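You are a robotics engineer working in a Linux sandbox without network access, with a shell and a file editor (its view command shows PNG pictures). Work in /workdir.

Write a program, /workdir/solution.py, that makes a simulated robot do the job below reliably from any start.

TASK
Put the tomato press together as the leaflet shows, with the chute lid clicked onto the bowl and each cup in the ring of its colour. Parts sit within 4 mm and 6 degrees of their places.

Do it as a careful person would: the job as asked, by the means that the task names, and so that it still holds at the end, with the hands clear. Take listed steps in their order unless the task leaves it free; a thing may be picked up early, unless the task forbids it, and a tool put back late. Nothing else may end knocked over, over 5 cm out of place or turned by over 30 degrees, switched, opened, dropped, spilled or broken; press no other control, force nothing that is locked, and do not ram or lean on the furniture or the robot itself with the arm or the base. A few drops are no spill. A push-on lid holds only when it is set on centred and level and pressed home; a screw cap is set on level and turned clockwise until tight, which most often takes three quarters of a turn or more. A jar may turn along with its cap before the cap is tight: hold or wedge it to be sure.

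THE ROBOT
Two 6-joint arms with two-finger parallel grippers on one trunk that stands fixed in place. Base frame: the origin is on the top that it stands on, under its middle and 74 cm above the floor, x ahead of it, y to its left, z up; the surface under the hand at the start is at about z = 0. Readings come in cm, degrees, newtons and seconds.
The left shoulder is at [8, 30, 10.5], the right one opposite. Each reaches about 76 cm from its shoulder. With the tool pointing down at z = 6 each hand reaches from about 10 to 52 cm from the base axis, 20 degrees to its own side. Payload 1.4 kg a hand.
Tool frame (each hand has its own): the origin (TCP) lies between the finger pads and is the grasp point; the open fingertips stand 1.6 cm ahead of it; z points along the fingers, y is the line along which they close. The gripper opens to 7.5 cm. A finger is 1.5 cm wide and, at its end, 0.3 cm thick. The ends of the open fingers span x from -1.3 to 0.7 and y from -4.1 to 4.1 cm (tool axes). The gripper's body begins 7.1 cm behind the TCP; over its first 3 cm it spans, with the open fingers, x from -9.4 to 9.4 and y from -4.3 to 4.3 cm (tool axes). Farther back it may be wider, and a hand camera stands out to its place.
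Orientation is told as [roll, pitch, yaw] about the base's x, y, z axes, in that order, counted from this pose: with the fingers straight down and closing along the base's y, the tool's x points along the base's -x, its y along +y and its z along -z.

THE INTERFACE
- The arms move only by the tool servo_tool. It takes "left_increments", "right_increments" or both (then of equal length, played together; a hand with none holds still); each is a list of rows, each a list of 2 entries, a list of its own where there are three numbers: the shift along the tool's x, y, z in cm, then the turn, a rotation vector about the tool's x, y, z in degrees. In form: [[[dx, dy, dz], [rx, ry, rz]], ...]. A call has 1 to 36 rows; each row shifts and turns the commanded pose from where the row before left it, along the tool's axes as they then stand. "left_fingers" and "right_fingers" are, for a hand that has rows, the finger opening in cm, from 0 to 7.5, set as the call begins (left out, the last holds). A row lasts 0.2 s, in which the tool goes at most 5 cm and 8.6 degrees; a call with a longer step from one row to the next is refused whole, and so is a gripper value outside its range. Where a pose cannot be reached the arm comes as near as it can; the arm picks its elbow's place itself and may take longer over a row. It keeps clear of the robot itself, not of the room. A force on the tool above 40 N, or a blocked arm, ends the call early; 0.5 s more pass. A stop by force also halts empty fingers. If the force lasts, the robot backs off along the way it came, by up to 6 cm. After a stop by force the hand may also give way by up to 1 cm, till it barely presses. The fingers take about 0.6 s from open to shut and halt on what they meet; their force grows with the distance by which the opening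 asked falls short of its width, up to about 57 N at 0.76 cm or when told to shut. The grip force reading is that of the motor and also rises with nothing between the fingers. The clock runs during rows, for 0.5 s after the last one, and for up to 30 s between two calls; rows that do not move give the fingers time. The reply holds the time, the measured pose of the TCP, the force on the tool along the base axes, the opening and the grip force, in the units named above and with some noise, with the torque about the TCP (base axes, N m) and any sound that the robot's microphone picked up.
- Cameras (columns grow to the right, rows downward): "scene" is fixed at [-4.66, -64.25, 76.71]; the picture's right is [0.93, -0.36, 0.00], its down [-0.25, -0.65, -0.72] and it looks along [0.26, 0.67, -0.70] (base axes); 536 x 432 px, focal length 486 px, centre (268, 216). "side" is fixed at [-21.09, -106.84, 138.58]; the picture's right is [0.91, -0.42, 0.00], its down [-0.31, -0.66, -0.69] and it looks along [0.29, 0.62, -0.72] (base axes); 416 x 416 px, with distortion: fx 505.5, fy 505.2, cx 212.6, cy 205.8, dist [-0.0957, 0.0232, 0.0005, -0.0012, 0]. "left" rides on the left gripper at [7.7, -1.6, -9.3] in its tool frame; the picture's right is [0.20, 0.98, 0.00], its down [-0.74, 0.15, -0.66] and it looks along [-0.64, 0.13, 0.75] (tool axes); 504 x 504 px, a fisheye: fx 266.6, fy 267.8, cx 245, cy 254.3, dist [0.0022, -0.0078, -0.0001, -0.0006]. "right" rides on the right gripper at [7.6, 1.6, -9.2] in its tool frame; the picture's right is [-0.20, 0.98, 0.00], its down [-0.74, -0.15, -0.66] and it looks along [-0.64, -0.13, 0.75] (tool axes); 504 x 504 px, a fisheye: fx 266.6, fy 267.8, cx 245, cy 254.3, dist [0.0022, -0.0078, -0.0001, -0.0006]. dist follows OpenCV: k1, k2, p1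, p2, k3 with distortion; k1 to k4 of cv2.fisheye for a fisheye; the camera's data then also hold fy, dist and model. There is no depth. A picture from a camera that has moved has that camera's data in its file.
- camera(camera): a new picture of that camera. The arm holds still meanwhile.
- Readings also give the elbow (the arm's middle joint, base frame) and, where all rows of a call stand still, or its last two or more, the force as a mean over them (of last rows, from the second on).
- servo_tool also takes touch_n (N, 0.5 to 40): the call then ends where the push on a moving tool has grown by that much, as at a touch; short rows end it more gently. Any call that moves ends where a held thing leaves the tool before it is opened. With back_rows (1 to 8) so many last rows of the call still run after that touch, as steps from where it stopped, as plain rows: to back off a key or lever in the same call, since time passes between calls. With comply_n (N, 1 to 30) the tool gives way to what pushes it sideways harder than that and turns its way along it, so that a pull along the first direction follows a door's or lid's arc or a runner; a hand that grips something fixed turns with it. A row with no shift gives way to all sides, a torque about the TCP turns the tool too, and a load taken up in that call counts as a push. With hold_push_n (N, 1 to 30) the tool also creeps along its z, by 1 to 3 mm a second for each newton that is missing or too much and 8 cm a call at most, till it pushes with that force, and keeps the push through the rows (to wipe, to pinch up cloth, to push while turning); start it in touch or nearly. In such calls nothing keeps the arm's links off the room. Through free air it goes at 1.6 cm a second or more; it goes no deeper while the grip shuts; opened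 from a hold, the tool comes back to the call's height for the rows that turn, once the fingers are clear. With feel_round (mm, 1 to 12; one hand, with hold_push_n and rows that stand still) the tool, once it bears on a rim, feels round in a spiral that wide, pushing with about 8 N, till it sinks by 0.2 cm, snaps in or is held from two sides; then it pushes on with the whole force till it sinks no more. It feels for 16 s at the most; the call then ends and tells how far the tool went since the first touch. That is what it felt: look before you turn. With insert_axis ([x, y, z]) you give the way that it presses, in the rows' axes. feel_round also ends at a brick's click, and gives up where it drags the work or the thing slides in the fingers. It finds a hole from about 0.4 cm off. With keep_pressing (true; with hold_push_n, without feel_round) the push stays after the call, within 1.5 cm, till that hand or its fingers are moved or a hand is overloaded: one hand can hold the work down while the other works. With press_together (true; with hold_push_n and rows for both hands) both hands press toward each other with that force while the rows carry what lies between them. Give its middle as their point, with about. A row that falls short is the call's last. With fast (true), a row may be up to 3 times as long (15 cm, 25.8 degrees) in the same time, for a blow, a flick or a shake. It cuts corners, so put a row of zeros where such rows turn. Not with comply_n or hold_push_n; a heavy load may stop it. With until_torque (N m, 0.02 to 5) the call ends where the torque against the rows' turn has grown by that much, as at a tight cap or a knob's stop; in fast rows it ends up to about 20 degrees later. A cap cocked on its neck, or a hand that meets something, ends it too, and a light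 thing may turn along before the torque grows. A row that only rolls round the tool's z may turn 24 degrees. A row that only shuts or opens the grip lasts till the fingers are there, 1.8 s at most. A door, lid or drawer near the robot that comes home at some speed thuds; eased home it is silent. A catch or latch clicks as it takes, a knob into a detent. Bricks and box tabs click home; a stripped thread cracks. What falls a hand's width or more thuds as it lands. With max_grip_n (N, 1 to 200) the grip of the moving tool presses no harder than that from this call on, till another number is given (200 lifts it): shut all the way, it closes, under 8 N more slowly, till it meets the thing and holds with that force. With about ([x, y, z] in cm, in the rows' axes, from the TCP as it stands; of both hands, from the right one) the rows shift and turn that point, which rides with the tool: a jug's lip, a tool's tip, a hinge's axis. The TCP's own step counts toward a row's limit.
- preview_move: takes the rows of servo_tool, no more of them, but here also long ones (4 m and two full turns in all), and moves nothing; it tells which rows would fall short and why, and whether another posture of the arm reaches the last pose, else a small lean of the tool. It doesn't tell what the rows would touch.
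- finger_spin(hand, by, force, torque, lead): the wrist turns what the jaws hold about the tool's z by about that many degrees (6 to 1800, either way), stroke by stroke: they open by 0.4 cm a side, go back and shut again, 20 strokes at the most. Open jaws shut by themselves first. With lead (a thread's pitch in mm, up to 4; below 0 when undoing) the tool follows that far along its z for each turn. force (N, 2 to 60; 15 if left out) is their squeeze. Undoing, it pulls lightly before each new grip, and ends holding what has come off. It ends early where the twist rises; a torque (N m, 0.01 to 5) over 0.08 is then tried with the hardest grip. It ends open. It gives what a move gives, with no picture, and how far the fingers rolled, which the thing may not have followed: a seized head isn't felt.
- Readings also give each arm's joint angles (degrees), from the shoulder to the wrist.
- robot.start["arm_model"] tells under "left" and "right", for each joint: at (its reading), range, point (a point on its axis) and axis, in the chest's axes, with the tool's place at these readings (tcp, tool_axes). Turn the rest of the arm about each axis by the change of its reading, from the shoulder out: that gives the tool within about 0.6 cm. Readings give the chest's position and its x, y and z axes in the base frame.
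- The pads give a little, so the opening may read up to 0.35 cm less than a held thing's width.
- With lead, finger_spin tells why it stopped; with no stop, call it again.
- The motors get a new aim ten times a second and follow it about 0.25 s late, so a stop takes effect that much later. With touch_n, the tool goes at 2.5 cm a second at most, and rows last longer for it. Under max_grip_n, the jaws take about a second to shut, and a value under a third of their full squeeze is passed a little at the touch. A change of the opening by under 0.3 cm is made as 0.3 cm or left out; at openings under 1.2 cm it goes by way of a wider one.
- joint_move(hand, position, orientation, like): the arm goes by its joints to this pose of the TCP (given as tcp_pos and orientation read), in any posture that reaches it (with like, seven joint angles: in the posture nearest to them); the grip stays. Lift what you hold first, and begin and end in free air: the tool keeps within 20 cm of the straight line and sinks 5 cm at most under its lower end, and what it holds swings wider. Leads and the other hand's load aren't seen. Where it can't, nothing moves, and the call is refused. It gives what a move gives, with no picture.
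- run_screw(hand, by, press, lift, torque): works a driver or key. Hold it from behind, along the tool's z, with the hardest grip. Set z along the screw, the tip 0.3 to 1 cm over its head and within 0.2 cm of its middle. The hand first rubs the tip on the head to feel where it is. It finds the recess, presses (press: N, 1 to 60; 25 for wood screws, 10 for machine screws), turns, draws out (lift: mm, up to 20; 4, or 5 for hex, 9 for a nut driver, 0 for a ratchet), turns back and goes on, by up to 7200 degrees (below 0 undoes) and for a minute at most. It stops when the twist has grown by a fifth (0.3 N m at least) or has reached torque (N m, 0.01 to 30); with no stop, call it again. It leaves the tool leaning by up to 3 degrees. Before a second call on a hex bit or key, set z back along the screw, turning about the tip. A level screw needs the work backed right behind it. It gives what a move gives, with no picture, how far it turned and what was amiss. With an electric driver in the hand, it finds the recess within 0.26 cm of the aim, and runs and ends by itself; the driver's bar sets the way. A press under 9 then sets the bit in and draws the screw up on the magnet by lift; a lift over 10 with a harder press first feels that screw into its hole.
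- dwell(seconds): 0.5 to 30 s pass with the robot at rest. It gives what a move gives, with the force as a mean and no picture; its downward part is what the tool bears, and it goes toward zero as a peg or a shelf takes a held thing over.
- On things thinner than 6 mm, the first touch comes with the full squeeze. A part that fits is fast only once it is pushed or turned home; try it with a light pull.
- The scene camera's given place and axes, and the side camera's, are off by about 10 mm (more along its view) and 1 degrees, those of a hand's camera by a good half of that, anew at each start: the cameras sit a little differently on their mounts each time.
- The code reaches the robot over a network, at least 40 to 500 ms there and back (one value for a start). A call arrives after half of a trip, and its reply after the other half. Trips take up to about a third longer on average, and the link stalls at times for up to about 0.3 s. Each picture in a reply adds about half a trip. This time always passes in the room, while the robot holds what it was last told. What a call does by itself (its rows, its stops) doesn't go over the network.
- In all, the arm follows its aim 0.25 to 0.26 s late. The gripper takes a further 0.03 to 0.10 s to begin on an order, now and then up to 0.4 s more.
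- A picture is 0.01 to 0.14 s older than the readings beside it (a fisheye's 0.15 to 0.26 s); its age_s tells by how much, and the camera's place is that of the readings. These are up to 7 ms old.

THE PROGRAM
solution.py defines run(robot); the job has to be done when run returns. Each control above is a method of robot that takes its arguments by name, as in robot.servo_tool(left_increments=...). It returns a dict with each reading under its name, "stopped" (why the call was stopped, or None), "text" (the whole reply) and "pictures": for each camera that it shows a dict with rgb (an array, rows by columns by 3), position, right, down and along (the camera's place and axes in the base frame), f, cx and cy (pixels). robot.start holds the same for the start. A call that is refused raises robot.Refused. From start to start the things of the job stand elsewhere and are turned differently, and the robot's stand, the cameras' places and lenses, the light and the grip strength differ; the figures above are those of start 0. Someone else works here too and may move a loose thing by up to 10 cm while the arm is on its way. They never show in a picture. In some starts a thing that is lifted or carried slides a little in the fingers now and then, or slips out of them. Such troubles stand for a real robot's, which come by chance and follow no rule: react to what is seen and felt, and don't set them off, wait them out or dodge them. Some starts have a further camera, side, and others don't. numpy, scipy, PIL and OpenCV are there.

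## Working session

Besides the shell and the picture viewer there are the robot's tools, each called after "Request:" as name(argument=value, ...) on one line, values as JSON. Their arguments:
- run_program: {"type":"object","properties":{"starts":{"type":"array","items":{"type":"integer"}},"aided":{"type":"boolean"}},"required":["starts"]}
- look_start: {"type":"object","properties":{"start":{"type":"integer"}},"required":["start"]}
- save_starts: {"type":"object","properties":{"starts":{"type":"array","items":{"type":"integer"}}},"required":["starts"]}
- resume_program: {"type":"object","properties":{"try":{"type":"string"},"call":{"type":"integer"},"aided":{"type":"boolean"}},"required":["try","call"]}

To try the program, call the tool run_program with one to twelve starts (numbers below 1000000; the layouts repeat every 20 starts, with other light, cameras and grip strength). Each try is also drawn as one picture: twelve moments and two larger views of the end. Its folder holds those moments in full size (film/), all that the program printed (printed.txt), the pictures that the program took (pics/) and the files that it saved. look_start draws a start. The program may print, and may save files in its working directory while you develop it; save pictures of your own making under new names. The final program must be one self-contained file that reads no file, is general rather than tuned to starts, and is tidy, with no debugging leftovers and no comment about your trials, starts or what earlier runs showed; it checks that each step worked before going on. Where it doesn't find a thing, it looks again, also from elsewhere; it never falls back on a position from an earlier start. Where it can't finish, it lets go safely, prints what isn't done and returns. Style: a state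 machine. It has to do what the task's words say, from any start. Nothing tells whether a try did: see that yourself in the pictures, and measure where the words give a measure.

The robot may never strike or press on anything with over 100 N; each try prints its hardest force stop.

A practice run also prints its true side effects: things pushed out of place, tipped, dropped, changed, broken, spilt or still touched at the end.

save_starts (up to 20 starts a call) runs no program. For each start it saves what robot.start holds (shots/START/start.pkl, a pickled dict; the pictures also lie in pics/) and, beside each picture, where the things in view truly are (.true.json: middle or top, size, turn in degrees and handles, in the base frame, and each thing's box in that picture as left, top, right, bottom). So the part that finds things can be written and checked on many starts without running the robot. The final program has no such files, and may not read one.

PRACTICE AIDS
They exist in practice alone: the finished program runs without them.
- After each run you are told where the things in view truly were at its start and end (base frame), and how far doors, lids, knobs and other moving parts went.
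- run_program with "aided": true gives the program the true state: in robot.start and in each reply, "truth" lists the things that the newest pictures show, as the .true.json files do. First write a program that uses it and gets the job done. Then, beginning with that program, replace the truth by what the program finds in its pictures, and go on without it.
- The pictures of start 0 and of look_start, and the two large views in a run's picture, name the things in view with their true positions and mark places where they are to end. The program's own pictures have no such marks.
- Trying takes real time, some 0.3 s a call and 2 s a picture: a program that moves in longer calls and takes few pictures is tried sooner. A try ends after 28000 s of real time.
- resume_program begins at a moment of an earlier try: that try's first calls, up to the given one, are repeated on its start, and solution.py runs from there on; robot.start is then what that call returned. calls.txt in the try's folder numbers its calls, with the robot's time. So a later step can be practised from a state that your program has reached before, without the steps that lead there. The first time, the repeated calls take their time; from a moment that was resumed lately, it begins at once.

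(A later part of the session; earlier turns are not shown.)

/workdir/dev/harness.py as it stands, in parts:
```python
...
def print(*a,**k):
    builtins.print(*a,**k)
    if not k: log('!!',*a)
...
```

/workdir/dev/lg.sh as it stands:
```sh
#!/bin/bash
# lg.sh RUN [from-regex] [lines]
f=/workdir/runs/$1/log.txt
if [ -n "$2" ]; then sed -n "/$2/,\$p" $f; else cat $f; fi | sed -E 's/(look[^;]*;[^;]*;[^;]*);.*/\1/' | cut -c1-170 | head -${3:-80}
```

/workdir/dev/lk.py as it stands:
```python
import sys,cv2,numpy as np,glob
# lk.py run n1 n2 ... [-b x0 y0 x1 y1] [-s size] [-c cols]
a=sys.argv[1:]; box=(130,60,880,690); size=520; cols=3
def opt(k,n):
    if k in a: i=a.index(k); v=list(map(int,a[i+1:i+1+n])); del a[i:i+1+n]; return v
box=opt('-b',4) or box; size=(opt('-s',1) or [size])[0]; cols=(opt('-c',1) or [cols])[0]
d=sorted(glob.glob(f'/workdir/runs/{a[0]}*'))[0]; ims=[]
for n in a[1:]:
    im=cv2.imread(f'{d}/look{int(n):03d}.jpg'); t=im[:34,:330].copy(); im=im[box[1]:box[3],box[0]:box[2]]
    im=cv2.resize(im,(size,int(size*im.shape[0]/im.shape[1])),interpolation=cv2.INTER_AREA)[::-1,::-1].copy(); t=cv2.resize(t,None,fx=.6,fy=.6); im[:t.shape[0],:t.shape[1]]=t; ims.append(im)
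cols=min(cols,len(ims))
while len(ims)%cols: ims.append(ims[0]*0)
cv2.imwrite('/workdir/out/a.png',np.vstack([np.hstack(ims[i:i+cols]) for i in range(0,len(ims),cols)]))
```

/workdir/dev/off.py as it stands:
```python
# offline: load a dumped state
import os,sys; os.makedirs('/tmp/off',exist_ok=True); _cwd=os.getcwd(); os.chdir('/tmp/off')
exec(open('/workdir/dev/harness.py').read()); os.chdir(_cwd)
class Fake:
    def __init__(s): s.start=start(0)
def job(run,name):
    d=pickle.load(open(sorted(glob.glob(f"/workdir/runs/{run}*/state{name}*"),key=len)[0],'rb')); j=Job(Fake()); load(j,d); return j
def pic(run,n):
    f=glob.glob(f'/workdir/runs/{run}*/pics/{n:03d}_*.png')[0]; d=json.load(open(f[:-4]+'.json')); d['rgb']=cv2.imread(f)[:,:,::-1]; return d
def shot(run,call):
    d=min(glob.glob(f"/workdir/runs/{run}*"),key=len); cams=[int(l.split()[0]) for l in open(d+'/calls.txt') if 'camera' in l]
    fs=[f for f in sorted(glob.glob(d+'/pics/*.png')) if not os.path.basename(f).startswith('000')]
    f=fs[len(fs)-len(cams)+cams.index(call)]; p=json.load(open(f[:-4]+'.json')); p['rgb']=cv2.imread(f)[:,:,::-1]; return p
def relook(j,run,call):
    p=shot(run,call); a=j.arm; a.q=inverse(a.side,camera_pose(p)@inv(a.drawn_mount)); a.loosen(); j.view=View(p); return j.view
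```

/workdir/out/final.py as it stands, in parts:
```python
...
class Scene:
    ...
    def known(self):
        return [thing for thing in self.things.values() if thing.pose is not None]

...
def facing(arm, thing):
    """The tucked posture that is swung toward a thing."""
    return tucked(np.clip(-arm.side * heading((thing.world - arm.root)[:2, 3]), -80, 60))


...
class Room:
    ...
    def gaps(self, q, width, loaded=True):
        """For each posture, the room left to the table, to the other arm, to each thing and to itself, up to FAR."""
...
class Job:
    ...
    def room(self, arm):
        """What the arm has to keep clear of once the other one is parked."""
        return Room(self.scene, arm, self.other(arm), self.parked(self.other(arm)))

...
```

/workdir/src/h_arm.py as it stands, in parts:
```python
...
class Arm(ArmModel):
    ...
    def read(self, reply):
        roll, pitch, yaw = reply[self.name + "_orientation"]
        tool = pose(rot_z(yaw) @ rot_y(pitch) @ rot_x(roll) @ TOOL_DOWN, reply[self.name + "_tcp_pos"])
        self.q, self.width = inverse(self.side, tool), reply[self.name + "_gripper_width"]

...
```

Request:
run_program(starts=[12,0,14,5,8,10], aided=true)

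```text
start 12: the program ran to its end; ended at 680 s after 332 calls; force stops 0; side effects: none; picture: runs/023_start12/film.png
truly, at the start (base frame, cm): tomato press base middle [27.0, 18.9, 7.5], turned -87.0 degrees; green skin cup middle [29.2, -3.6, 3.9], turned -137.0 degrees; red sauce cup middle [31.8, -15.5, 3.9], turned -77.0 degrees; press bowl middle [37.6, 55.9, 3.5], turned -86.0 degrees; shaft seal middle [23.9, 40.0, 1.0], turned 170.0 degrees; wiper cage middle [35.4, 40.8, 3.6], turned -23.0 degrees; sieve basket middle [22.6, 56.5, 4.2], turned -86.0 degrees; press auger middle [29.5, -24.5, 4.1], turned -82.0 degrees; feed funnel middle [46.2, -23.6, 2.2], turned -5.0 degrees; tomato pusher middle [21.1, 47.5, 4.4], turned -78.0 degrees; chute lid middle [42.6, -7.3, 4.7], turned 5.0 degrees; white drying tray middle [36.6, -13.4, 0.6], turned -82.0 degrees; press leaflet middle [60.4, 20.6, 13.3], turned -86.0 degrees; green drying tray middle [31.9, 48.3, 0.6], turned -86.0 degrees
truly, at the end (base frame, cm): tomato press base middle [27.0, 18.9, 7.5], turned -87.0 degrees; green skin cup middle [20.3, 24.3, 4.0], turned -141.0 degrees; red sauce cup middle [20.9, 13.0, 4.0], turned -71.0 degrees; press bowl middle [29.6, 19.1, 13.1], turned -88.0 degrees; shaft seal middle [30.0, 19.1, 11.1], turned 67.0 degrees; wiper cage middle [30.0, 19.1, 13.7], turned -88.0 degrees; sieve basket middle [30.0, 19.1, 14.3], turned -179.0 degrees; press auger middle [30.0, 19.1, 15.6], turned -86.0 degrees; feed funnel middle [30.1, 19.1, 24.5], turned -73.0 degrees; tomato pusher middle [30.1, 19.2, 23.7], turned 104.0 degrees; chute lid middle [30.0, 19.1, 19.7], turned 5.0 degrees; green drying tray middle [31.9, 48.3,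 0.6], turned -86.0 degrees; white drying tray middle [36.6, -13.4, 0.6], turned -82.0 degrees; press leaflet middle [60.4, 20.6, 13.3], turned -86.0 degrees
bowl: the arm was stopped: the held thing left the tool
bowl: it isn't in the fingers
bowl: no grip takes it from where it is to its seat
cage: the arm was stopped: the held thing left the tool
cage: it isn't in the fingers
funnel: the arm was stopped: the held thing left the tool
funnel: it isn't in the fingers
pusher: the arm was stopped: the held thing left the tool
pusher: it isn't in the fingers
the arm was stopped: there is no clear way
the arm was stopped: there is no clear way
the arm was stopped: there is no clear way
the arm was stopped: there is no clear way
The press is put together.

start 0: the program ran to its end; ended at 1026 s after 466 calls; force stops 0; side effects: none; picture: runs/023_start0/film.png
truly, at the start (base frame, cm): tomato press base middle [33.2, 8.8, 7.5], turned -86.0 degrees; green skin cup middle [21.4, -11.8, 3.9], turned 87.0 degrees; red sauce cup middle [24.9, -22.2, 3.9], turned -86.0 degrees; press bowl middle [37.2, 46.3, 3.5], turned -86.0 degrees; shaft seal middle [23.4, 28.2, 1.0], turned -86.0 degrees; wiper cage middle [38.1, 30.5, 3.6], turned 17.0 degrees; sieve basket middle [19.8, 45.9, 4.2], turned -115.0 degrees; press auger middle [22.9, -34.3, 4.1], turned -12.0 degrees; feed funnel middle [40.6, -29.0, 2.2], turned -86.0 degrees; tomato pusher middle [20.9, 35.2, 4.4], turned 107.0 degrees; chute lid middle [36.8, -15.9, 4.7], turned 91.0 degrees; white drying tray middle [33.3, -21.7, 0.6], turned -86.0 degrees; green drying tray middle [31.5, 38.7, 0.6], turned -86.0 degrees; press leaflet middle [60.4, 10.5, 13.3], turned -86.0 degrees
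truly, at the end (base frame, cm): tomato press base middle [33.2, 8.8, 7.5], turned -86.0 degrees; green skin cup middle [26.5, 14.1, 4.0], turned 156.0 degrees; red sauce cup middle [27.3, 2.7, 4.0], turned -94.0 degrees; press bowl middle [35.8, 9.1, 13.1], turned -88.0 degrees; shaft seal middle [36.2, 9.0, 11.1], turned -22.0 degrees; wiper cage middle [36.2, 9.2, 13.7], turned -28.0 degrees; sieve basket middle [36.3, 9.0, 14.3], turned 171.0 degrees; press auger middle [36.3, 9.0, 15.6], turned 154.0 degrees; feed funnel middle [36.2, 9.1, 24.5], turned 13.0 degrees; tomato pusher middle [36.2, 9.2, 23.7], turned 6.0 degrees; chute lid middle [36.2, 9.1, 19.7], turned 106.0 degrees; green drying tray middle [31.5, 38.7, 0.6], turned -86.0 degrees; white drying tray middle [33.3, -21.7, 0.6], turned -86.0 degrees; press leaflet middle [60.4, 10.5, 13.3], turned -86.0 degrees
red cup: the arm was stopped: the held thing left the tool
red cup: it isn't in the fingers
green cup: the arm was stopped: the held thing left the tool
green cup: it isn't in the fingers
green cup: no grip takes it from where it is to its seat
bowl: the arm was stopped: the held thing left the tool
bowl: it isn't in the fingers
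cage: the arm was stopped: the held thing left the tool
cage: it isn't in the fingers
sieve: the arm was stopped: the held thing left the tool
sieve: it isn't in the fingers
auger: the arm was stopped: the held thing left the tool
auger: it isn't in the fingers
auger: it doesn't sit right
lid: the arm was stopped: the held thing left the tool
lid: it isn't in the fingers
funnel: the arm was stopped: the held thing left the tool
funnel: it isn't in the fingers
pusher: the arm was stopped: the held thing left the tool
pusher: it isn't in the fingers
The press is put together.

start 14: the program ran to its end; ended at 794 s after 356 calls; force stops 0; side effects: none; picture: runs/023_start14/film.png
truly, at the start (base frame, cm): tomato press base middle [33.9, -21.2, 7.5], turned -87.0 degrees; green skin cup middle [24.7, -45.6, 3.9], turned -76.0 degrees; red sauce cup middle [30.1, -64.8, 3.9], turned -64.0 degrees; press bowl middle [38.1, 16.4, 3.5], turned -89.0 degrees; shaft seal middle [28.6, 0.2, 1.0], turned 30.0 degrees; wiper cage middle [39.2, 0.8, 3.6], turned -89.0 degrees; sieve basket middle [23.1, 17.8, 4.2], turned -89.0 degrees; press auger middle [7.4, -59.5, 3.7], turned 38.0 degrees; feed funnel middle [41.9, -57.5, 2.2], turned -83.0 degrees; tomato pusher middle [19.8, 7.6, 4.4], turned 166.0 degrees; chute lid middle [40.1, -44.5, 4.7], turned -76.0 degrees; white drying tray middle [35.3, -53.3, 0.6], turned -76.0 degrees; green drying tray middle [32.1, 9.1, 0.6], turned -89.0 degrees
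truly, at the end (base frame, cm): tomato press base middle [33.9, -21.2, 7.5], turned -87.0 degrees; green skin cup middle [27.3, -15.8, 4.0], turned -3.0 degrees; red sauce cup middle [27.8, -27.3, 4.0], turned 22.0 degrees; press bowl middle [36.6, -21.1, 13.1], turned -88.0 degrees; shaft seal middle [36.9, -21.0, 11.1], turned 15.0 degrees; wiper cage middle [37.1, -21.0, 13.7], turned -88.0 degrees; sieve basket middle [37.0, -21.1, 14.3], turned -140.0 degrees; press auger middle [36.9, -21.0, 15.6], turned -147.0 degrees; feed funnel middle [37.0, -21.1, 24.5], turned 4.0 degrees; tomato pusher middle [37.0, -21.1, 23.7], turned 47.0 degrees; chute lid middle [37.0, -21.1, 19.7], turned -34.0 degrees; white drying tray middle [35.3, -53.3, 0.6], turned -76.0 degrees; press leaflet middle [59.4, -20.3, 13.3], turned -91.0 degrees; green drying tray middle [32.1, 9.1, 0.6], turned -89.0 degrees
bowl: the arm was stopped: the held thing left the tool
bowl: it isn't in the fingers
seal: it isn't in the fingers
sieve: the arm was stopped: the held thing left the tool
sieve: it isn't in the fingers
auger: the arm was stopped: the held thing left the tool
auger: it isn't in the fingers
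lid: the arm was stopped: the held thing left the tool
lid: it isn't in the fingers
funnel: the arm was stopped: the held thing left the tool
funnel: it isn't in the fingers
pusher: the arm was stopped: the held thing left the tool
pusher: it isn't in the fingers
pusher: no grip takes it from where it is to its seat
The press is put together.

start 5: the program ran to its end; ended at 688 s after 324 calls; force stops 0; side effects: none; picture: runs/023_start5/film.png
truly, at the start (base frame, cm): tomato press base middle [32.3, 14.0, 7.5], turned -86.0 degrees; green skin cup middle [24.0, -11.4, 3.9], turned 67.0 degrees; red sauce cup middle [31.8, -29.9, 3.9], turned -170.0 degrees; press bowl middle [37.6, 50.9, 3.5], turned -86.0 degrees; shaft seal middle [22.1, 34.8, 1.0], turned -175.0 degrees; wiper cage middle [39.4, 35.4, 3.6], turned -86.0 degrees; sieve basket middle [22.6, 51.5, 4.2], turned -86.0 degrees; press auger middle [16.4, -24.1, 3.7], turned 120.0 degrees; feed funnel middle [47.4, -27.6, 2.2], turned -85.0 degrees; tomato pusher middle [23.2, 41.2, 4.4], turned -86.0 degrees; chute lid middle [41.4, -9.6, 4.7], turned -84.0 degrees; white drying tray middle [35.3, -17.6, 0.6], turned -84.0 degrees; green drying tray middle [31.9, 43.3, 0.6], turned -86.0 degrees; press leaflet middle [60.5, 16.1, 13.3], turned -91.0 degrees
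truly, at the end (base frame, cm): tomato press base middle [32.3, 14.0, 7.5], turned -86.0 degrees; green skin cup middle [25.6, 19.2, 4.0], turned 88.0 degrees; red sauce cup middle [26.3, 7.8, 4.0], turned -144.0 degrees; press bowl middle [34.9, 14.2, 13.1], turned -87.0 degrees; shaft seal middle [35.3, 14.2, 11.1], turned 116.0 degrees; wiper cage middle [35.4, 14.1, 13.7], turned -146.0 degrees; sieve basket middle [35.3, 14.1, 14.3], turned 153.0 degrees; press auger middle [35.3, 14.1, 15.6], turned 155.0 degrees; feed funnel middle [35.4, 14.3, 24.5], turned -70.0 degrees; tomato pusher middle [16.6, 24.5, 2.4], turned 86.0 degrees; chute lid middle [35.3, 14.2, 19.7], turned -68.0 degrees; green drying tray middle [31.9, 43.3, 0.6], turned -86.0 degrees; white drying tray middle [35.3, -17.6, 0.6], turned -84.0 degrees; press leaflet middle [60.5, 16.1, 13.3], turned -91.0 degrees
green cup: the arm was stopped: the held thing left the tool
green cup: it isn't in the fingers
seal: no grip takes it from where it is to its seat
seal: the arm was stopped: the held thing left the tool
seal: it isn't in the fingers
seal: no grip takes it from where it is to its seat
cage: the arm was stopped: the held thing left the tool
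cage: it isn't in the fingers
auger: the arm was stopped: the held thing left the tool
auger: it isn't in the fingers
funnel: the arm was stopped: the held thing left the tool
funnel: it isn't in the fingers
pusher: the arm was stopped: the held thing left the tool
pusher: it isn't in the fingers
pusher: no grip takes it from where it is to its seat
Not put in place: pusher.

start 8: the program ran to its end; ended at 736 s after 353 calls; force stops 0; side effects: none; picture: runs/023_start8/film.png
truly, at the start (base frame, cm): tomato press base middle [33.2, 18.8, 7.5], turned -86.0 degrees; green skin cup middle [25.9, -7.4, 3.9], turned 85.0 degrees; red sauce cup middle [30.6, -19.0, 3.9], turned 130.0 degrees; press bowl middle [35.8, 56.2, 3.5], turned -92.0 degrees; shaft seal middle [19.0, 40.7, 1.0], turned -38.0 degrees; wiper cage middle [36.2, 40.6, 3.6], turned -92.0 degrees; sieve basket middle [19.4, 60.5, 4.2], turned -51.0 degrees; press auger middle [10.6, -11.3, 3.7], turned -142.0 degrees; feed funnel middle [46.0, -21.7, 2.2], turned 152.0 degrees; tomato pusher middle [20.6, 47.8, 4.4], turned -92.0 degrees; chute lid middle [39.2, -4.6, 4.7], turned 149.0 degrees; press leaflet middle [59.8, 26.9, 13.3], turned -87.0 degrees; white drying tray middle [35.6, -10.6, 0.6], turned -86.0 degrees; green drying tray middle [29.4, 49.2, 0.6], turned -92.0 degrees
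truly, at the end (base frame, cm): tomato press base middle [33.2, 18.8, 7.5], turned -86.0 degrees; green skin cup middle [26.5, 24.1, 4.0], turned 116.0 degrees; red sauce cup middle [27.1, 12.7, 4.0], turned 109.0 degrees; press bowl middle [35.7, 19.1, 13.1], turned -87.0 degrees; shaft seal middle [36.1, 19.0, 11.1], turned 110.0 degrees; wiper cage middle [36.2, 19.1, 13.7], turned -146.0 degrees; sieve basket middle [36.0, 18.9, 14.3], turned -142.0 degrees; press auger middle [36.3, 19.0, 15.6], turned -86.0 degrees; feed funnel middle [36.2, 19.1, 24.5], turned 152.0 degrees; tomato pusher middle [36.1, 19.1, 23.7], turned 133.0 degrees; chute lid middle [36.2, 19.1, 19.7], turned 165.0 degrees; green drying tray middle [29.4, 49.2, 0.6], turned -92.0 degrees; white drying tray middle [35.6, -10.6, 0.6], turned -86.0 degrees; press leaflet middle [59.8, 26.9, 13.3], turned -87.0 degrees
red cup: the arm was stopped: the held thing left the tool
red cup: it isn't in the fingers
bowl: the arm was stopped: the held thing left the tool
bowl: it isn't in the fingers
seal: it isn't in the fingers
cage: the arm was stopped: the held thing left the tool
cage: it isn't in the fingers
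auger: the arm was stopped: the held thing left the tool
auger: it isn't in the fingers
lid: the arm was stopped: the held thing left the tool
lid: it isn't in the fingers
lid: no grip takes it from where it is to its seat
lid: it isn't where it was
funnel: it doesn't sit right
The press is put together.

start 10: the program ran to its end; ended at 528 s after 237 calls; force stops 0; side effects: none; picture: runs/023_start10/film.png
truly, at the start (base frame, cm): tomato press base middle [38.2, -26.2, 7.5], turned -86.0 degrees; green skin cup middle [35.7, -43.9, 3.9], turned 93.0 degrees; red sauce cup middle [13.1, -59.6, 3.5], turned -35.0 degrees; press bowl middle [40.0, 11.8, 3.5], turned -84.0 degrees; shaft seal middle [30.2, -7.7, 1.0], turned 89.0 degrees; wiper cage middle [42.1, -5.1, 3.6], turned 30.0 degrees; sieve basket middle [25.0, 11.8, 4.2], turned -84.0 degrees; press auger middle [33.9, -59.1, 4.1], turned 136.0 degrees; feed funnel middle [52.3, -62.9, 2.2], turned 31.0 degrees; tomato pusher middle [23.7, -0.1, 4.4], turned -40.0 degrees; chute lid middle [46.9, -47.8, 4.7], turned -86.0 degrees; white drying tray middle [40.6, -55.6, 0.6], turned -86.0 degrees; green drying tray middle [34.6, 4.0, 0.6], turned -84.0 degrees
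truly, at the end (base frame, cm): tomato press base middle [38.2, -26.2, 7.5], turned -86.0 degrees; green skin cup middle [31.6, -20.9, 4.0], turned 163.0 degrees; red sauce cup middle [32.3, -32.3, 4.0], turned 69.0 degrees; press bowl middle [40.8, -26.1, 13.1], turned -86.0 degrees; shaft seal middle [41.2, -26.0, 11.1], turned 101.0 degrees; wiper cage middle [41.2, -26.1, 13.7], turned 35.0 degrees; sieve basket middle [41.0, -26.0, 14.3], turned -137.0 degrees; press auger middle [33.1, -48.1, 2.8], turned 48.0 degrees; feed funnel middle [52.3, -62.9, 2.2], turned 31.0 degrees; tomato pusher middle [23.7, -0.1, 4.4], turned -40.0 degrees; chute lid middle [46.9, -47.8, 4.7], turned -86.0 degrees; white drying tray middle [40.6, -55.6, 0.6], turned -86.0 degrees; green drying tray middle [34.7, 4.0, 0.6], turned -84.0 degrees; press leaflet middle [65.4, -24.5, 13.3], turned -86.0 degrees
green cup: the arm was stopped: the held thing left the tool
green cup: it isn't in the fingers
seal: the arm was stopped: the held thing left the tool
seal: it isn't in the fingers
cage: the arm was stopped: the held thing left the tool
cage: it isn't in the fingers
sieve: the arm was stopped: the held thing left the tool
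sieve: it isn't in the fingers
auger: the arm was stopped: the held thing left the tool
auger: it isn't in the fingers
auger: no grip takes it from where it is to its seat
Not put in place: auger, lid, funnel, pusher.
```

```bash
cd /workdir && for r in 022_start28 023_start14 023_start8; do echo == $r; dev/lg.sh $r '^grasp.*seal' 22 | cut -c1-200; done; echo; dev/lg.sh 023_start12 '^finish' 30 | cut -c1-200
```

```text
== 022_start28
grasp #79 seal 594s
    move#80 l n4 err 0.06 0.06 0.06 dq 0.3 F [-0.6, 0.9, 1.6] w 5.5
  look20#81 l True seal 0.80/109 d0.12 a0.2; green cup 0.79/70 d0.07 a0.3; cage 0.58/201 d0.09 a0.1
     truth -22.84 -15.64 1.00 [0.4, 1.6] tilt 0 yaw 48.0 | est -22.96 -15.58 0.90 yaw -45
    move#82 l n3 err 0.03 0.10 0.02 dq 0.4 F [-0.6, 1.5, 2.8] w 5.5
    move#83 l n4 err 0.00 -0.11 0.02 dq 0.3 F [-0.9, 1.2, 3.8] w 5.5 push 0
    fingers 4.00 -> 4.02 1.0
    move#85 l n5 err -0.16 -0.25 -0.10 dq 0.4 F [-1.4, 0.3, -3.3] w 3.87
  look21#86 l True seal 0.69/107 d1.42 a5.2; green cup 0.77/71 d0.14 a0.2; cage 0.63/232 d0.07 a0.1
     inhand -0.32 -0.51 -1.32 -4.18 3.42 -0.31 | off seat -23.41 -15.73 -9.61 tilt 5.1 yaw -46.1
     truth -22.73 -15.54 1.00 [0.4, 1.6] tilt 0 yaw 47.0 | est -23.36 -15.72 1.39 yaw -46
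lost #86 seal 617s
    fingers 5.54 -> 5.58 0.1
  look22#88 l None green cup 0.82/70 d0.05 a0.2; cage 0.63/199 d0.11 a0.1; pusher 0.71/128 d0.09 a0.1
     truth -22.73 -15.54 1.00 [0.4, 1.6] tilt 0 yaw 47.0 | est -22.79 -15.45 0.82 yaw -46
!! seal: it isn't in the fingers
seek #88 seal 623s
    find seal {'fallen': True} True 19.16 41.71 0.24 tilt 0
choose #88 seal 625s
  plan left tilt 18 drop 0.3 cost 15.8
reach #88 seal 626s
    move#89 l n3 err 0.02 -0.15 -0.04 dq 0.3 F [-0.6, 1.5, -2.8] w 5.58
== 023_start14
grasp #96 seal 393s
    move#97 r n4 err -0.02 -0.02 -0.04 dq 0.1 F [-0.2, 0.7, 2.8] w 5.54
  look25#98 r True seal 0.82/107 d0.09 a0.1; green cup 0.83/51 d0.07 a0.2; base 0.87/132 d0.16 a0.2
     truth -21.65 -7.17 1.00 [0.4, 1.6] tilt 0 yaw 117.0 | est -21.51 -7.36 0.93 yaw -150
    move#99 r n2 err -0.00 -0.01 0.04 dq 0.2 F [-0.7, 0.4, 2.2] w 5.54
    move#100 r n4 err -0.03 0.03 -0.08 dq 0.2 F [-0.5, 0.0, 2.6] w 5.54 push 0.0
    fingers 4.00 -> 3.96 0.0
    move#102 r n5 err -0.02 -0.10 -0.05 dq 0.3 F [-0.9, -0.4, -3.1] w 3.94
  look26#103 r False seal 0.13/99 d0.17 a1.7 MISS; green cup 0.85/51 d0.05 a0.1; base 0.86/152 d0.14 a0.1
     inhand -0.04 -0.11 0.13 -0.05 -0.13 -0.19 | off seat -21.39 -7.35 -8.25 tilt 0.5 yaw -150.4
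     truth -21.42 -12.39 1.00 [0.4, 1.6] tilt 0 yaw 117.0 | est -21.40 -7.34 2.75 yaw -150
lost #103 seal 411s
    fingers 5.54 -> 5.54 0.2
    find seal  True 25.74 -0.77 0.37 tilt 0
  look27#105 r None green cup 0.85/51 d0.05 a0.1; base 0.88/129 d0.09 a0.1; bowl 0.79/36 d0.04 a0.2
     truth -21.42 -12.39 1.00 [0.4, 1.6] tilt 0 yaw 117.0 | est -21.22 -12.53 0.88 yaw -106
!! seal: it isn't in the fingers
seek #105 seal 416s
    find seal {'fallen': True} True 25.70 -0.75 0.37 tilt 0
choose #105 seal 417s
  plan right tilt 14 drop 0.3 cost 10.3
reach #105 seal 417s
== 023_start8
grasp #116 seal 455s
    move#117 l n4 err 0.02 0.05 0.03 dq 0.1 F [-1.5, 0.0, 1.9] w 5.55
  look30#118 l True seal 0.78/107 d0.17 a0.1; green cup 0.62/66 d0.04 a0.5; cage 0.55/239 d0.07 a0.2
     truth -22.84 -15.64 1.00 [0.4, 1.6] tilt 0 yaw 48.0 | est -22.92 -15.60 0.89 yaw -35
    move#119 l n3 err -0.07 -0.04 -0.08 dq 0.1 F [-1.7, 1.1, 1.6] w 5.55
    move#120 l n4 err 0.01 0.01 0.04 dq 0.1 F [-1.0, 1.0, 1.9] w 5.55 push 0.0
    fingers 4.00 -> 4.07 0.7
    move#122 l n5 err -0.11 -0.09 0.02 dq 0.3 F [-0.1, 0.2, -2.4] w 3.95
  look31#123 l True seal 0.69/103 d1.54 a5.9; green cup 0.51/66 d0.31 a1.0; cage 0.56/265 d0.13 a0.4
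     inhand -0.43 -0.45 -1.41 -4.67 3.74 -0.42 | off seat -23.57 -15.82 -9.46 tilt 5.5 yaw -35.2
     truth -22.93 -15.53 1.00 [0.4, 1.6] tilt 0 yaw 48.0 | est -23.51 -15.80 1.54 yaw -35
lost #123 seal 471s
    fingers 5.54 -> 5.55 0.1
  look32#125 l None green cup 0.65/68 d0.18 a0.0; cage 0.56/227 d0.06 a0.2; pusher 0.70/129 d0.02 a0.1
     truth -22.93 -15.53 1.00 [0.4, 1.6] tilt 0 yaw 48.0 | est -22.85 -15.47 0.82 yaw -35
!! seal: it isn't in the fingers
seek #125 seal 474s
    find seal {'fallen': True} True 21.15 37.28 0.22 tilt 0
choose #125 seal 475s
  plan left tilt 22 drop 0.3 cost 18.1
reach #125 seal 475s
    move#127 l n64 err 0.18 -0.02 0.00 dq 0.3 F [-0.6, 0.7, 1.7] w 5.55

finish #321  1092s
!! the arm was stopped: there is no clear way
recover #321  1092s
    move#322 l n5 err 0.07 -0.03 0.00 dq 0.3 F [-2.3, -1.8, -5.8] w 3.34
  look87#323 l None funnel 0.74/184 d0.07 a0.1; lid 0.66/54 d0.03 a0.0; pusher 0.88/60 d0.11 a1.6
choose #323  1096s
  plan left tilt 60 drop 0.3 cost 11.1
finish #323  1096s
!! the arm was stopped: there is no clear way
recover #323  1097s
    move#324 l n5 err 0.20 -0.09 0.03 dq 0.9 F [-2.7, -0.8, -4.8] w 3.34
  look88#325 l None funnel 0.73/190 d0.03 a0.1; lid 0.72/25 d0.03 a0.1; pusher 0.85/81 d0.04 a0.8
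choose #325  1101s
  plan left tilt 60 drop 0.3 cost 11.1
finish #325  1101s
!! the arm was stopped: there is no clear way
recover #325  1102s
    move#326 l n5 err 1.54 0.00 0.64 dq 5.3 F [-3.1, -2.9, -4.7] w 3.34
  look89#327 l None funnel 0.78/113 d0.14 a0.3; pusher 0.88/54 d0.04 a0.1
choose #327  1106s
  plan left tilt 60 drop 0.3 cost 11.1
finish #327  1106s
!! the arm was stopped: there is no clear way
recover #327  1107s
    move#328 l n5 err 1.76 0.02 1.23 dq 5.5 F [-2.5, -1.9, -4.6] w 3.34
  look90#329 l None funnel 0.76/57 d0.11 a0.2
choose #329  1111s
  plan left tilt 60 drop 0.3 cost 11.1
finish #329  1111s
    move#331 l n36 err -0.33 0.33 -0.12 dq 1.0 F [1.0, 0.6, 1.7] w 3.34
```

```bash
cd /workdir/dev && export OMP_NUM_THREADS=1 OPENBLAS_NUM_THREADS=1 && cat > t28.py <<'E'
from off import *
for d in sorted(glob.glob('/workdir/runs/02[23]_*')):
    fs=sorted(glob.glob(d+'/state*_finish.pkl'))
    if not fs: continue
    j=job(os.path.basename(d),os.path.basename(fs[0])[5:-4]); a=j.arm; R=j.room(a); names=['table','arm','mast']+[k.name for k in j.scene.known()]+['self']
    q=facing(a,j.scene.base); G=R.gaps(np.array([q,a.q]),a.width)
    print(os.path.basename(d),a.name,q[0].round(),a.q.round(),[{n:round(float(x),2) for n,x in zip(names,g) if x<3} for g in G],[round(float(x),1) for x in R.gaps(np.array([p for n,p in LOOKOUTS if n==a.name]),7.5).min(1)])
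E
python t28.py; cd ..; python dev/lk.py 022_start28 20 21 23 24 25 -b 300 380 700 780 -s 400 -c 5; dev/lg.sh 022_start28 '^choose #7. seal' 8 | cut -c1-150; dev/lg.sh 022_start28 '^reach #88' 18 | cut -c1-150
```

```text
022_start26 left 22.0 [19. -3. 71. 76. 89. -0.] [{}, {'pusher': 1.61}] [4.0, 4.0, 4.0, 4.0, 0.0, 4.0]
022_start27 left 36.0 [35.  5. 60. 73. 88. -2.] [{}, {'pusher': 1.92}] [4.0, 4.0, 4.0, 4.0, 3.6, 1.8]
022_start28 left 18.0 [18. -3. 71. 75. 85. -6.] [{}, {'pusher': 1.63}] [4.0, 4.0, 4.0, 4.0, -0.1, 4.0]
022_start29 left 35.0 [35.  4. 62. 73. 89. -3.] [{}, {'pusher': 1.7}] [4.0, 4.0, 4.0, 4.0, 3.8, 2.0]
022_start30 right 4.0 [ 5.  3. 64. 74. 85. -5.] [{}, {'pusher': 1.59}] [4.0, 4.0, 4.0, 4.0, 0.6, 4.0]
022_start31 left 36.0 [34.  3. 63. 74. 85. -2.] [{}, {'pusher': 1.82}] [4.0, 4.0, 4.0, 4.0, 3.2, 1.1]
022_start32 left 26.0 [ 22. -15.  78.  78.  86.  -4.] [{'funnel': 1.83}, {'pusher': 2.03}] [1.5, 4.0, 4.0, 4.0, -1.5, 1.1]
022_start33 left 36.0 [35.  5. 61. 76. 88. -2.] [{}, {'pusher': 1.67}] [4.0, 4.0, 4.0, 4.0, 3.5, 1.5]
022_start34 right 14.0 [18. -4. 70. 75. 93. -2.] [{}, {'pusher': 1.92}] [4.0, 4.0, 4.0, 4.0, 0.2, 4.0]
022_start35 left 20.0 [20. -5. 71. 74. 92.  4.] [{}, {'pusher': 1.83}] [4.0, 4.0, 4.0, 4.0, -0.1, 4.0]
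022_start36 right 5.0 [ 6. -7. 82. 57. 92.  6.] [{}, {'pusher': 2.05}] [4.0, 4.0, 4.0, 4.0, 0.3, 4.0]
022_start37 left 27.0 [23.  3. 65. 73. 84. -4.] [{}, {'pusher': 1.45}] [4.0, 4.0, 4.0, 4.0, 1.2, 4.0]
023_start0 left 36.0 [ 30. -14.  94.  41.  81.  -5.] [{}, {'pusher': 1.71}] [4.0, 4.0, 4.0, 4.0, 3.5, 2.6]
023_start10 right 4.0 [-20.  -2.  80.  84.  90.  -0.] [{}, {}] [4.0, 4.0, 4.0, 4.0, 4.0, 4.0]
023_start12 left 26.0 [ -2. -16.  89.  77.  35. -52.] [{'funnel': 1.94}, {'pusher': 2.01}] [1.6, 4.0, 4.0, 4.0, -1.5, 1.0]
023_start14 right 15.0 [17. -4. 72. 73. 92. -3.] [{}, {'pusher': 1.77}] [4.0, 4.0, 4.0, 4.0, 0.2, 4.0]
023_start5 left 29.0 [ 15. -27. 100.  85.  90.  -0.] [{}, {}] [4.0, 4.0, 4.0, 4.0, 0.3, 1.0]
023_start8 left 24.0 [21. -2. 69. 77. 95.  3.] [{}, {'pusher': 1.72}] [4.0, 4.0, 4.0, 4.0, -0.1, 4.0]
choose #77 seal 582s
  plan left tilt 18 drop 0.3 cost 15.6
reach #77 seal 583s
    move#78 l n30 err -0.14 -0.09 0.08 dq 0.5 F [4.5, 1.8, 1.5] w 5.5
  look19#79 l True seal 0.81/108 d0.41 a0.2; green cup 0.80/69 d0.13 a0.8; cage 0.64/322 d0.23 a0.1
     truth -22.84 -15.64 1.00 [0.4, 1.6] tilt 0 yaw 48.0 | est -22.93 -15.63 0.92 yaw -45
  plan left tilt 18 drop 0.3 cost 15.8
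grasp #79 seal 594s
reach #88 seal 626s
    move#89 l n3 err 0.02 -0.15 -0.04 dq 0.3 F [-0.6, 1.5, -2.8] w 5.58
  look23#90 l True seal 0.82/110 d0.09 a0.1; seal 0.80/110 d0.12 a0.1; green cup 0.83/69 d0.14 a0.3
     truth -22.73 -15.54 1.00 [0.4, 1.6] tilt 0 yaw 47.0 | est -22.80 -15.44 0.81 yaw -157
  plan left tilt 18 drop 0.3 cost 15.9
grasp #90 seal 637s
    move#91 l n4 err 0.17 0.03 0.05 dq 0.4 F [-1.2, 0.1, 2.6] w 5.58
  look24#92 l True seal 0.81/108 d0.13 a0.1; green cup 0.78/71 d0.02 a0.1; cage 0.62/209 d0.04 a0.1
     truth -22.73 -15.54 1.00 [0.4, 1.6] tilt 0 yaw 47.0 | est -22.81 -15.43 0.81 yaw -157
    move#93 l n3 err 0.05 0.04 0.08 dq 0.4 F [1.6, 1.3, 1.3] w 5.58
    move#94 l n4 err 0.04 0.01 0.02 dq 0.2 F [1.2, -2.3, 2.8] w 5.58 push 0
    fingers 4.00 -> 3.99 1.3
    move#96 l n5 err -0.05 -0.13 -0.10 dq 0.3 F [-0.7, 1.6, -1.7] w 3.99
  look25#97 l True seal 0.74/104 d0.15 a1.2; green cup 0.79/71 d0.13 a0.1; cage 0.63/230 d0.07 a0.1
     inhand -0.02 0.01 0.00 0.31 -1.13 0.70 | off seat -22.86 -15.32 -8.28 tilt 1.2 yaw -156.4
     truth -22.72 -15.45 2.90 [2.3, 3.5] tilt 0 yaw 47.0 | est -22.85 -15.31 2.72 yaw -156
carry #97 seal 666s
    move#98 l n29 err -0.05 -0.14 0.00 dq 0.3 F [-1.2, 1.0, 2.1] w 3.99
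```

View /workdir/out/a.png

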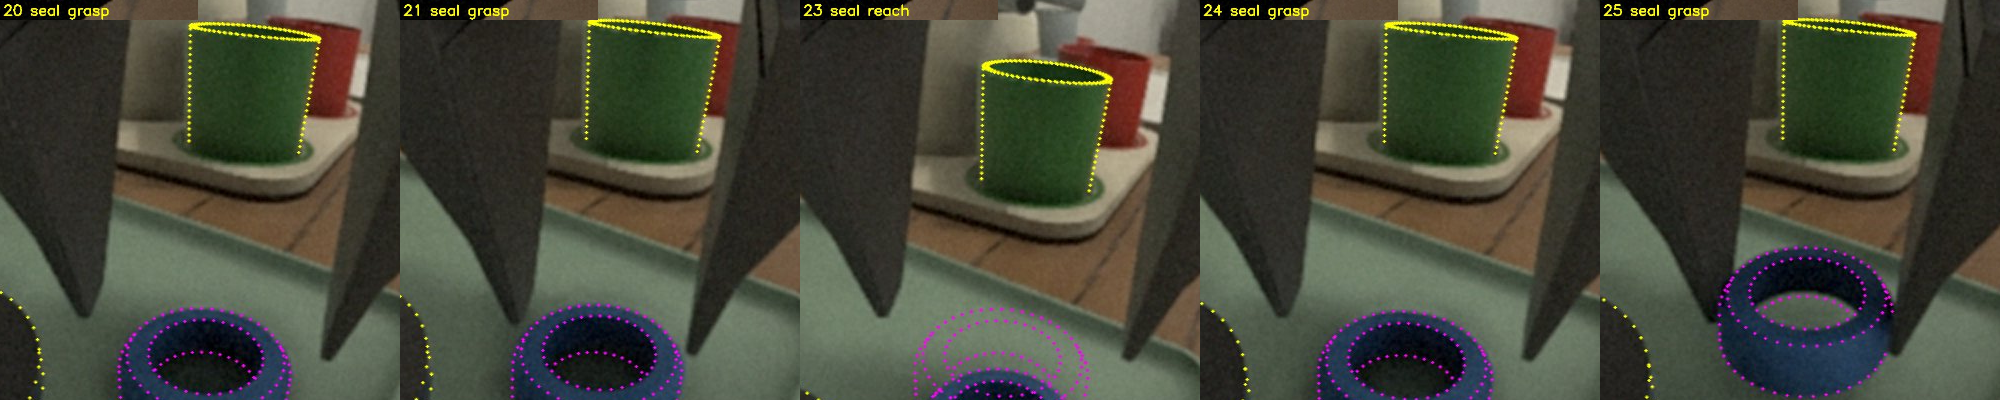

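```bash
cd /workdir/dev && cat > t29.py <<'E'
import glob,re,numpy as np,sys
for f in sorted(sum([glob.glob(f'/workdir/runs/{r}*/log.txt') for r in sys.argv[1:]],[])):
    T=open(f).read()
    for m in re.finditer(r'plan \w+ tilt (\d+) drop (\S+) cost \S+\ngrasp #\d+ seal (aside )?\d+s\n(.*?)\n(\w+) #(.*?)\n(enter|lost|recover|grasp|reach|seek)',T,re.S):
        b=m[4]; tr=re.findall(r'truth (\S+) (\S+) (\S+) .*est (\S+) (\S+) (\S+)',b); ih=re.findall(r'inhand (.*) \|',b+m[6]); fi=re.findall(r'fingers \S+ -> (.*)',b); mv=re.findall(r'err \S+ \S+ (\S+)',b.split('fingers')[0])
        if not tr or not ih: continue
        print(f.split('/')[-2],'t',m[1],'d',m[2],m[3] or '','dz %.2f'%(float(tr[0][5])-float(tr[0][2])),'err',mv[-1],'w',fi[0],'|',' / '.join(' '.join(x.split()[:5]) for x in ih[:2]),m[5],m[7])
E
python t29.py 019 020 021 022 023
```

```text
019_start18 t 14 d 0.3  dz -0.05 err 0.03 w 4.21 0.1 | 0.05 0.18 0.01 -0.85 0.05 / 0.04 0.14 0.03 -1.45 0.29 carry enter
019_start19 t 18 d 0.3  dz -0.01 err 0.00 w 4.18 0.8 | -0.01 0.00 -0.08 -1.16 0.54 / -0.01 0.00 -0.08 -1.16 0.54 carry lost
019_start19 t 18 d 0.3  dz 0.00 err 0.05 w 4.18 0.6 | -0.01 -0.03 -0.04 -1.58 0.71 / -0.02 -0.12 -0.55 -3.02 0.96 carry enter
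019_start21 t 14 d 0.3  dz -0.12 err 0.03 w 4.18 1.0 | 0.11 0.03 -0.10 1.05 -2.31 / 0.13 0.04 -0.10 1.16 -2.43 carry enter
019_start25 t 0 d 0.3 aside  dz -0.03 err 0.23 w 0.83 54.9 | -0.10 0.10 -0.04 -4.32 -1.43 / -0.12 0.10 -0.07 -4.39 -1.65 carry enter
019_start25 t 14 d 0.3  dz -0.10 err -0.01 w 4.19 0.1 | 0.04 -0.03 0.02 -0.05 -2.22 / 0.06 -0.02 0.02 0.11 -2.56 carry enter
019_start7 t 14 d 0.3  dz -0.04 err -0.01 w 4.18 1.4 | -0.14 0.02 -0.06 0.02 -0.89 / -0.11 0.01 -0.07 -0.07 -1.48 carry enter
019_start9 t 14 d 0.3  dz -0.06 err 0.01 w 4.2 1.0 | 0.06 0.14 -0.03 -1.23 0.03 / 0.05 0.10 -0.02 -1.62 0.06 carry enter
019_start9 t 14 d 0.3  dz -0.27 err 0.07 w 4.22 58.2 | 0.12 0.15 0.00 18.22 -11.92 recover lost
020_start18 t 14 d 0.3  dz -0.05 err -0.09 w 3.98 0.9 | 0.06 0.31 -0.05 -1.22 0.57 / 0.06 0.28 -0.03 -1.70 0.60 carry enter
020_start19 t 18 d 0.3  dz -0.01 err 0.07 w 3.98 1.0 | -0.02 0.10 -0.08 -1.64 -0.02 / -0.01 0.06 -0.07 -2.06 -0.09 carry enter
020_start2 t 22 d 0.3  dz -0.08 err 0.03 w 4.03 1.4 | -0.04 -0.10 -0.04 1.42 -1.35 / -0.04 -0.09 -0.04 1.66 -1.20 carry enter
020_start9 t 14 d 0.3  dz -0.09 err -0.01 w 3.9 1.0 | 0.05 -0.19 -0.11 2.82 0.03 / 0.03 -0.17 -0.12 2.95 0.41 carry enter
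021_start0 t 14 d 0.3  dz -0.07 err -0.09 w 4.04 1.0 | -0.43 -0.92 -0.87 -8.13 2.21 carry recover
021_start0 t 14 d 0.3  dz -0.16 err 0.02 w 3.96 1.1 | 0.03 -0.03 -0.00 -0.29 -1.41 / 0.05 -0.01 -0.00 0.24 -1.85 carry enter
021_start12 t 0 d 0.3 aside  dz -0.19 err -0.05 w 3.99 0.6 | -0.07 0.05 0.13 -0.77 -1.87 / -0.07 0.05 0.13 -0.77 -1.87 carry lost
021_start16 t 14 d 0.3  dz -0.02 err 0.02 w 4.0 1.0 | -0.01 0.02 -0.06 1.78 0.32 carry recover
021_start16 t 14 d 0.3  dz -0.14 err 0.01 w 4.03 1.1 | 0.04 0.02 0.04 0.61 -2.16 / 0.07 0.03 0.05 0.79 -2.62 carry enter
021_start3 t 0 d 0.3 aside  dz 0.00 err 0.05 w 0.9 58.2 | -0.18 0.15 0.10 0.31 -4.92 carry recover
021_start3 t 0 d 0.3 aside  dz 0.01 err 0.06 w 0.86 58.1 | -0.11 -0.13 0.09 6.16 -0.35 / -0.14 -0.15 0.04 6.13 -0.39 carry enter
021_start3 t 11 d 0.3  dz -0.22 err 0.05 w 3.82 1.0 | -0.01 -0.03 -0.08 -0.16 -0.01 / -0.03 -0.04 -0.11 0.27 -0.01 carry enter
021_start6 t 14 d 0.3  dz -0.05 err -0.07 w 3.78 2.5 | 0.23 -0.23 -0.47 -1.79 -1.27 / 0.22 -0.22 -0.51 -2.02 -1.89 carry enter
021_start9 t 14 d 0.3  dz -0.10 err 0.09 w 4.01 0.5 | 0.02 0.03 -0.04 -1.72 0.38 carry recover
021_start9 t 11 d 0.0  dz -0.21 err 0.03 w 4.03 0.9 | 0.03 -0.01 0.03 -0.15 -1.42 / 0.05 -0.00 0.04 0.15 -2.20 carry enter
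022_start26 t 14 d 0.3  dz -0.14 err 0.02 w 4.01 1.2 | 0.08 -0.12 -0.07 -2.73 -1.69 / 0.10 -0.13 -0.33 -2.85 -2.25 carry enter
022_start27 t 14 d 0.3  dz -0.10 err -0.07 w 4.0 0.9 | -0.03 -0.02 0.09 -0.98 -1.02 / -0.03 -0.01 0.07 -1.01 -1.36 carry enter
022_start28 t 18 d 0.3  dz -0.10 err 0.02 w 4.02 1.0 | -0.32 -0.51 -1.32 -4.18 3.42 lost seek
022_start28 t 18 d 0.3  dz -0.19 err 0.02 w 3.99 1.3 | -0.02 0.01 0.00 0.31 -1.13 / -0.01 0.01 -0.00 0.30 -1.67 carry enter
022_start29 t 14 d 0.3  dz -0.09 err -0.06 w 3.98 8.0 | 0.02 0.09 0.07 -0.85 0.73 / 0.03 0.11 0.04 -1.31 0.77 carry enter
022_start30 t 14 d 0.3  dz -0.04 err -0.00 w 3.84 1.6 | -0.01 0.03 -0.01 0.51 -0.61 / -0.02 0.03 -0.04 0.76 -1.17 carry enter
022_start31 t 14 d 0.3  dz -0.07 err 0.02 w 4.0 1.3 | -0.02 0.11 -0.01 -1.48 0.26 / -0.02 0.10 -0.03 -2.26 0.03 carry enter
022_start32 t 14 d 0.3  dz -0.02 err 0.01 w 3.98 0.8 | 0.03 0.00 0.05 0.46 -1.53 / 0.04 0.03 0.04 1.16 -1.82 carry enter
022_start33 t 22 d 0.3  dz -0.04 err -0.01 w 4.05 0.6 | 0.06 0.07 0.06 -1.85 0.67 / 0.06 0.07 0.06 -2.10 0.64 carry enter
022_start34 t 14 d 0.3  dz -0.07 err 0.01 w 4.0 1.4 | 0.04 0.09 -0.04 2.22 -0.63 / 0.04 0.09 -0.06 2.67 -0.87 carry enter
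022_start35 t 14 d 0.3  dz -0.06 err 0.12 w 4.0 1.1 | -0.00 0.01 0.04 -2.65 0.22 / -0.00 -0.01 0.04 -2.96 0.15 carry enter
022_start36 t 14 d 0.3  dz 0.04 err 0.08 w 4.02 1.5 | -0.02 0.10 -0.14 3.32 1.89 / -0.02 0.10 -0.14 3.32 1.89 carry lost
022_start37 t 14 d 0.3  dz -0.04 err -0.00 w 3.97 1.2 | 0.04 0.15 0.02 -0.31 0.58 / 0.04 0.16 -0.02 -0.87 0.69 carry enter
023_start0 t 14 d 0.3  dz -0.01 err -0.02 w 3.96 0.7 | 0.04 0.20 0.11 -0.66 1.79 / 0.05 0.19 0.09 -1.37 1.78 carry enter
023_start10 t 14 d 0.3  dz -0.01 err 0.08 w 3.96 1.0 | 0.02 -0.06 -0.06 1.89 1.29 carry recover
023_start10 t 14 d 0.3  dz 0.05 err -0.02 w 4.0 1.1 | -0.01 0.16 0.11 6.99 -9.83 / -0.00 0.16 0.11 6.90 -9.96 carry enter
023_start12 t 11 d 0.3  dz -0.11 err 0.07 w 3.9 2.3 | 0.05 0.01 -0.08 0.83 -1.66 / 0.08 0.04 -0.08 1.91 -1.98 carry enter
023_start14 t 14 d 0.3  dz -0.07 err -0.08 w 3.96 0.0 | -0.04 -0.11 0.13 -0.05 -0.13 lost seek
023_start14 t 14 d 0.3  dz -0.12 err -0.02 w 3.98 1.6 | -0.02 -0.03 0.05 1.06 -1.34 / -0.02 -0.02 0.05 1.47 -1.54 carry enter
023_start5 t 0 d 0.0 aside  dz -0.01 err 0.04 w 0.9 55.4 | -0.13 0.09 0.01 -2.29 -0.28 carry recover
023_start5 t 0 d 0.0 aside  dz 0.00 err 0.06 w 0.9 55.3 | -0.11 0.10 0.07 -4.83 0.90 / -0.12 0.09 0.04 -4.97 0.72 carry enter
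023_start5 t 14 d 0.3  dz -0.05 err 0.04 w 4.0 0.8 | -0.04 -0.03 -0.03 -0.93 -1.71 / -0.03 -0.03 -0.04 -0.85 -2.19 carry enter
023_start8 t 18 d 0.3  dz -0.11 err 0.04 w 4.07 0.7 | -0.43 -0.45 -1.41 -4.67 3.74 lost seek
023_start8 t 22 d 0.3  dz -0.11 err 0.12 w 3.99 1.9 | -0.04 -0.00 -0.06 -0.54 0.50 / -0.05 -0.01 -0.08 -0.99 0.70 carry enter
```

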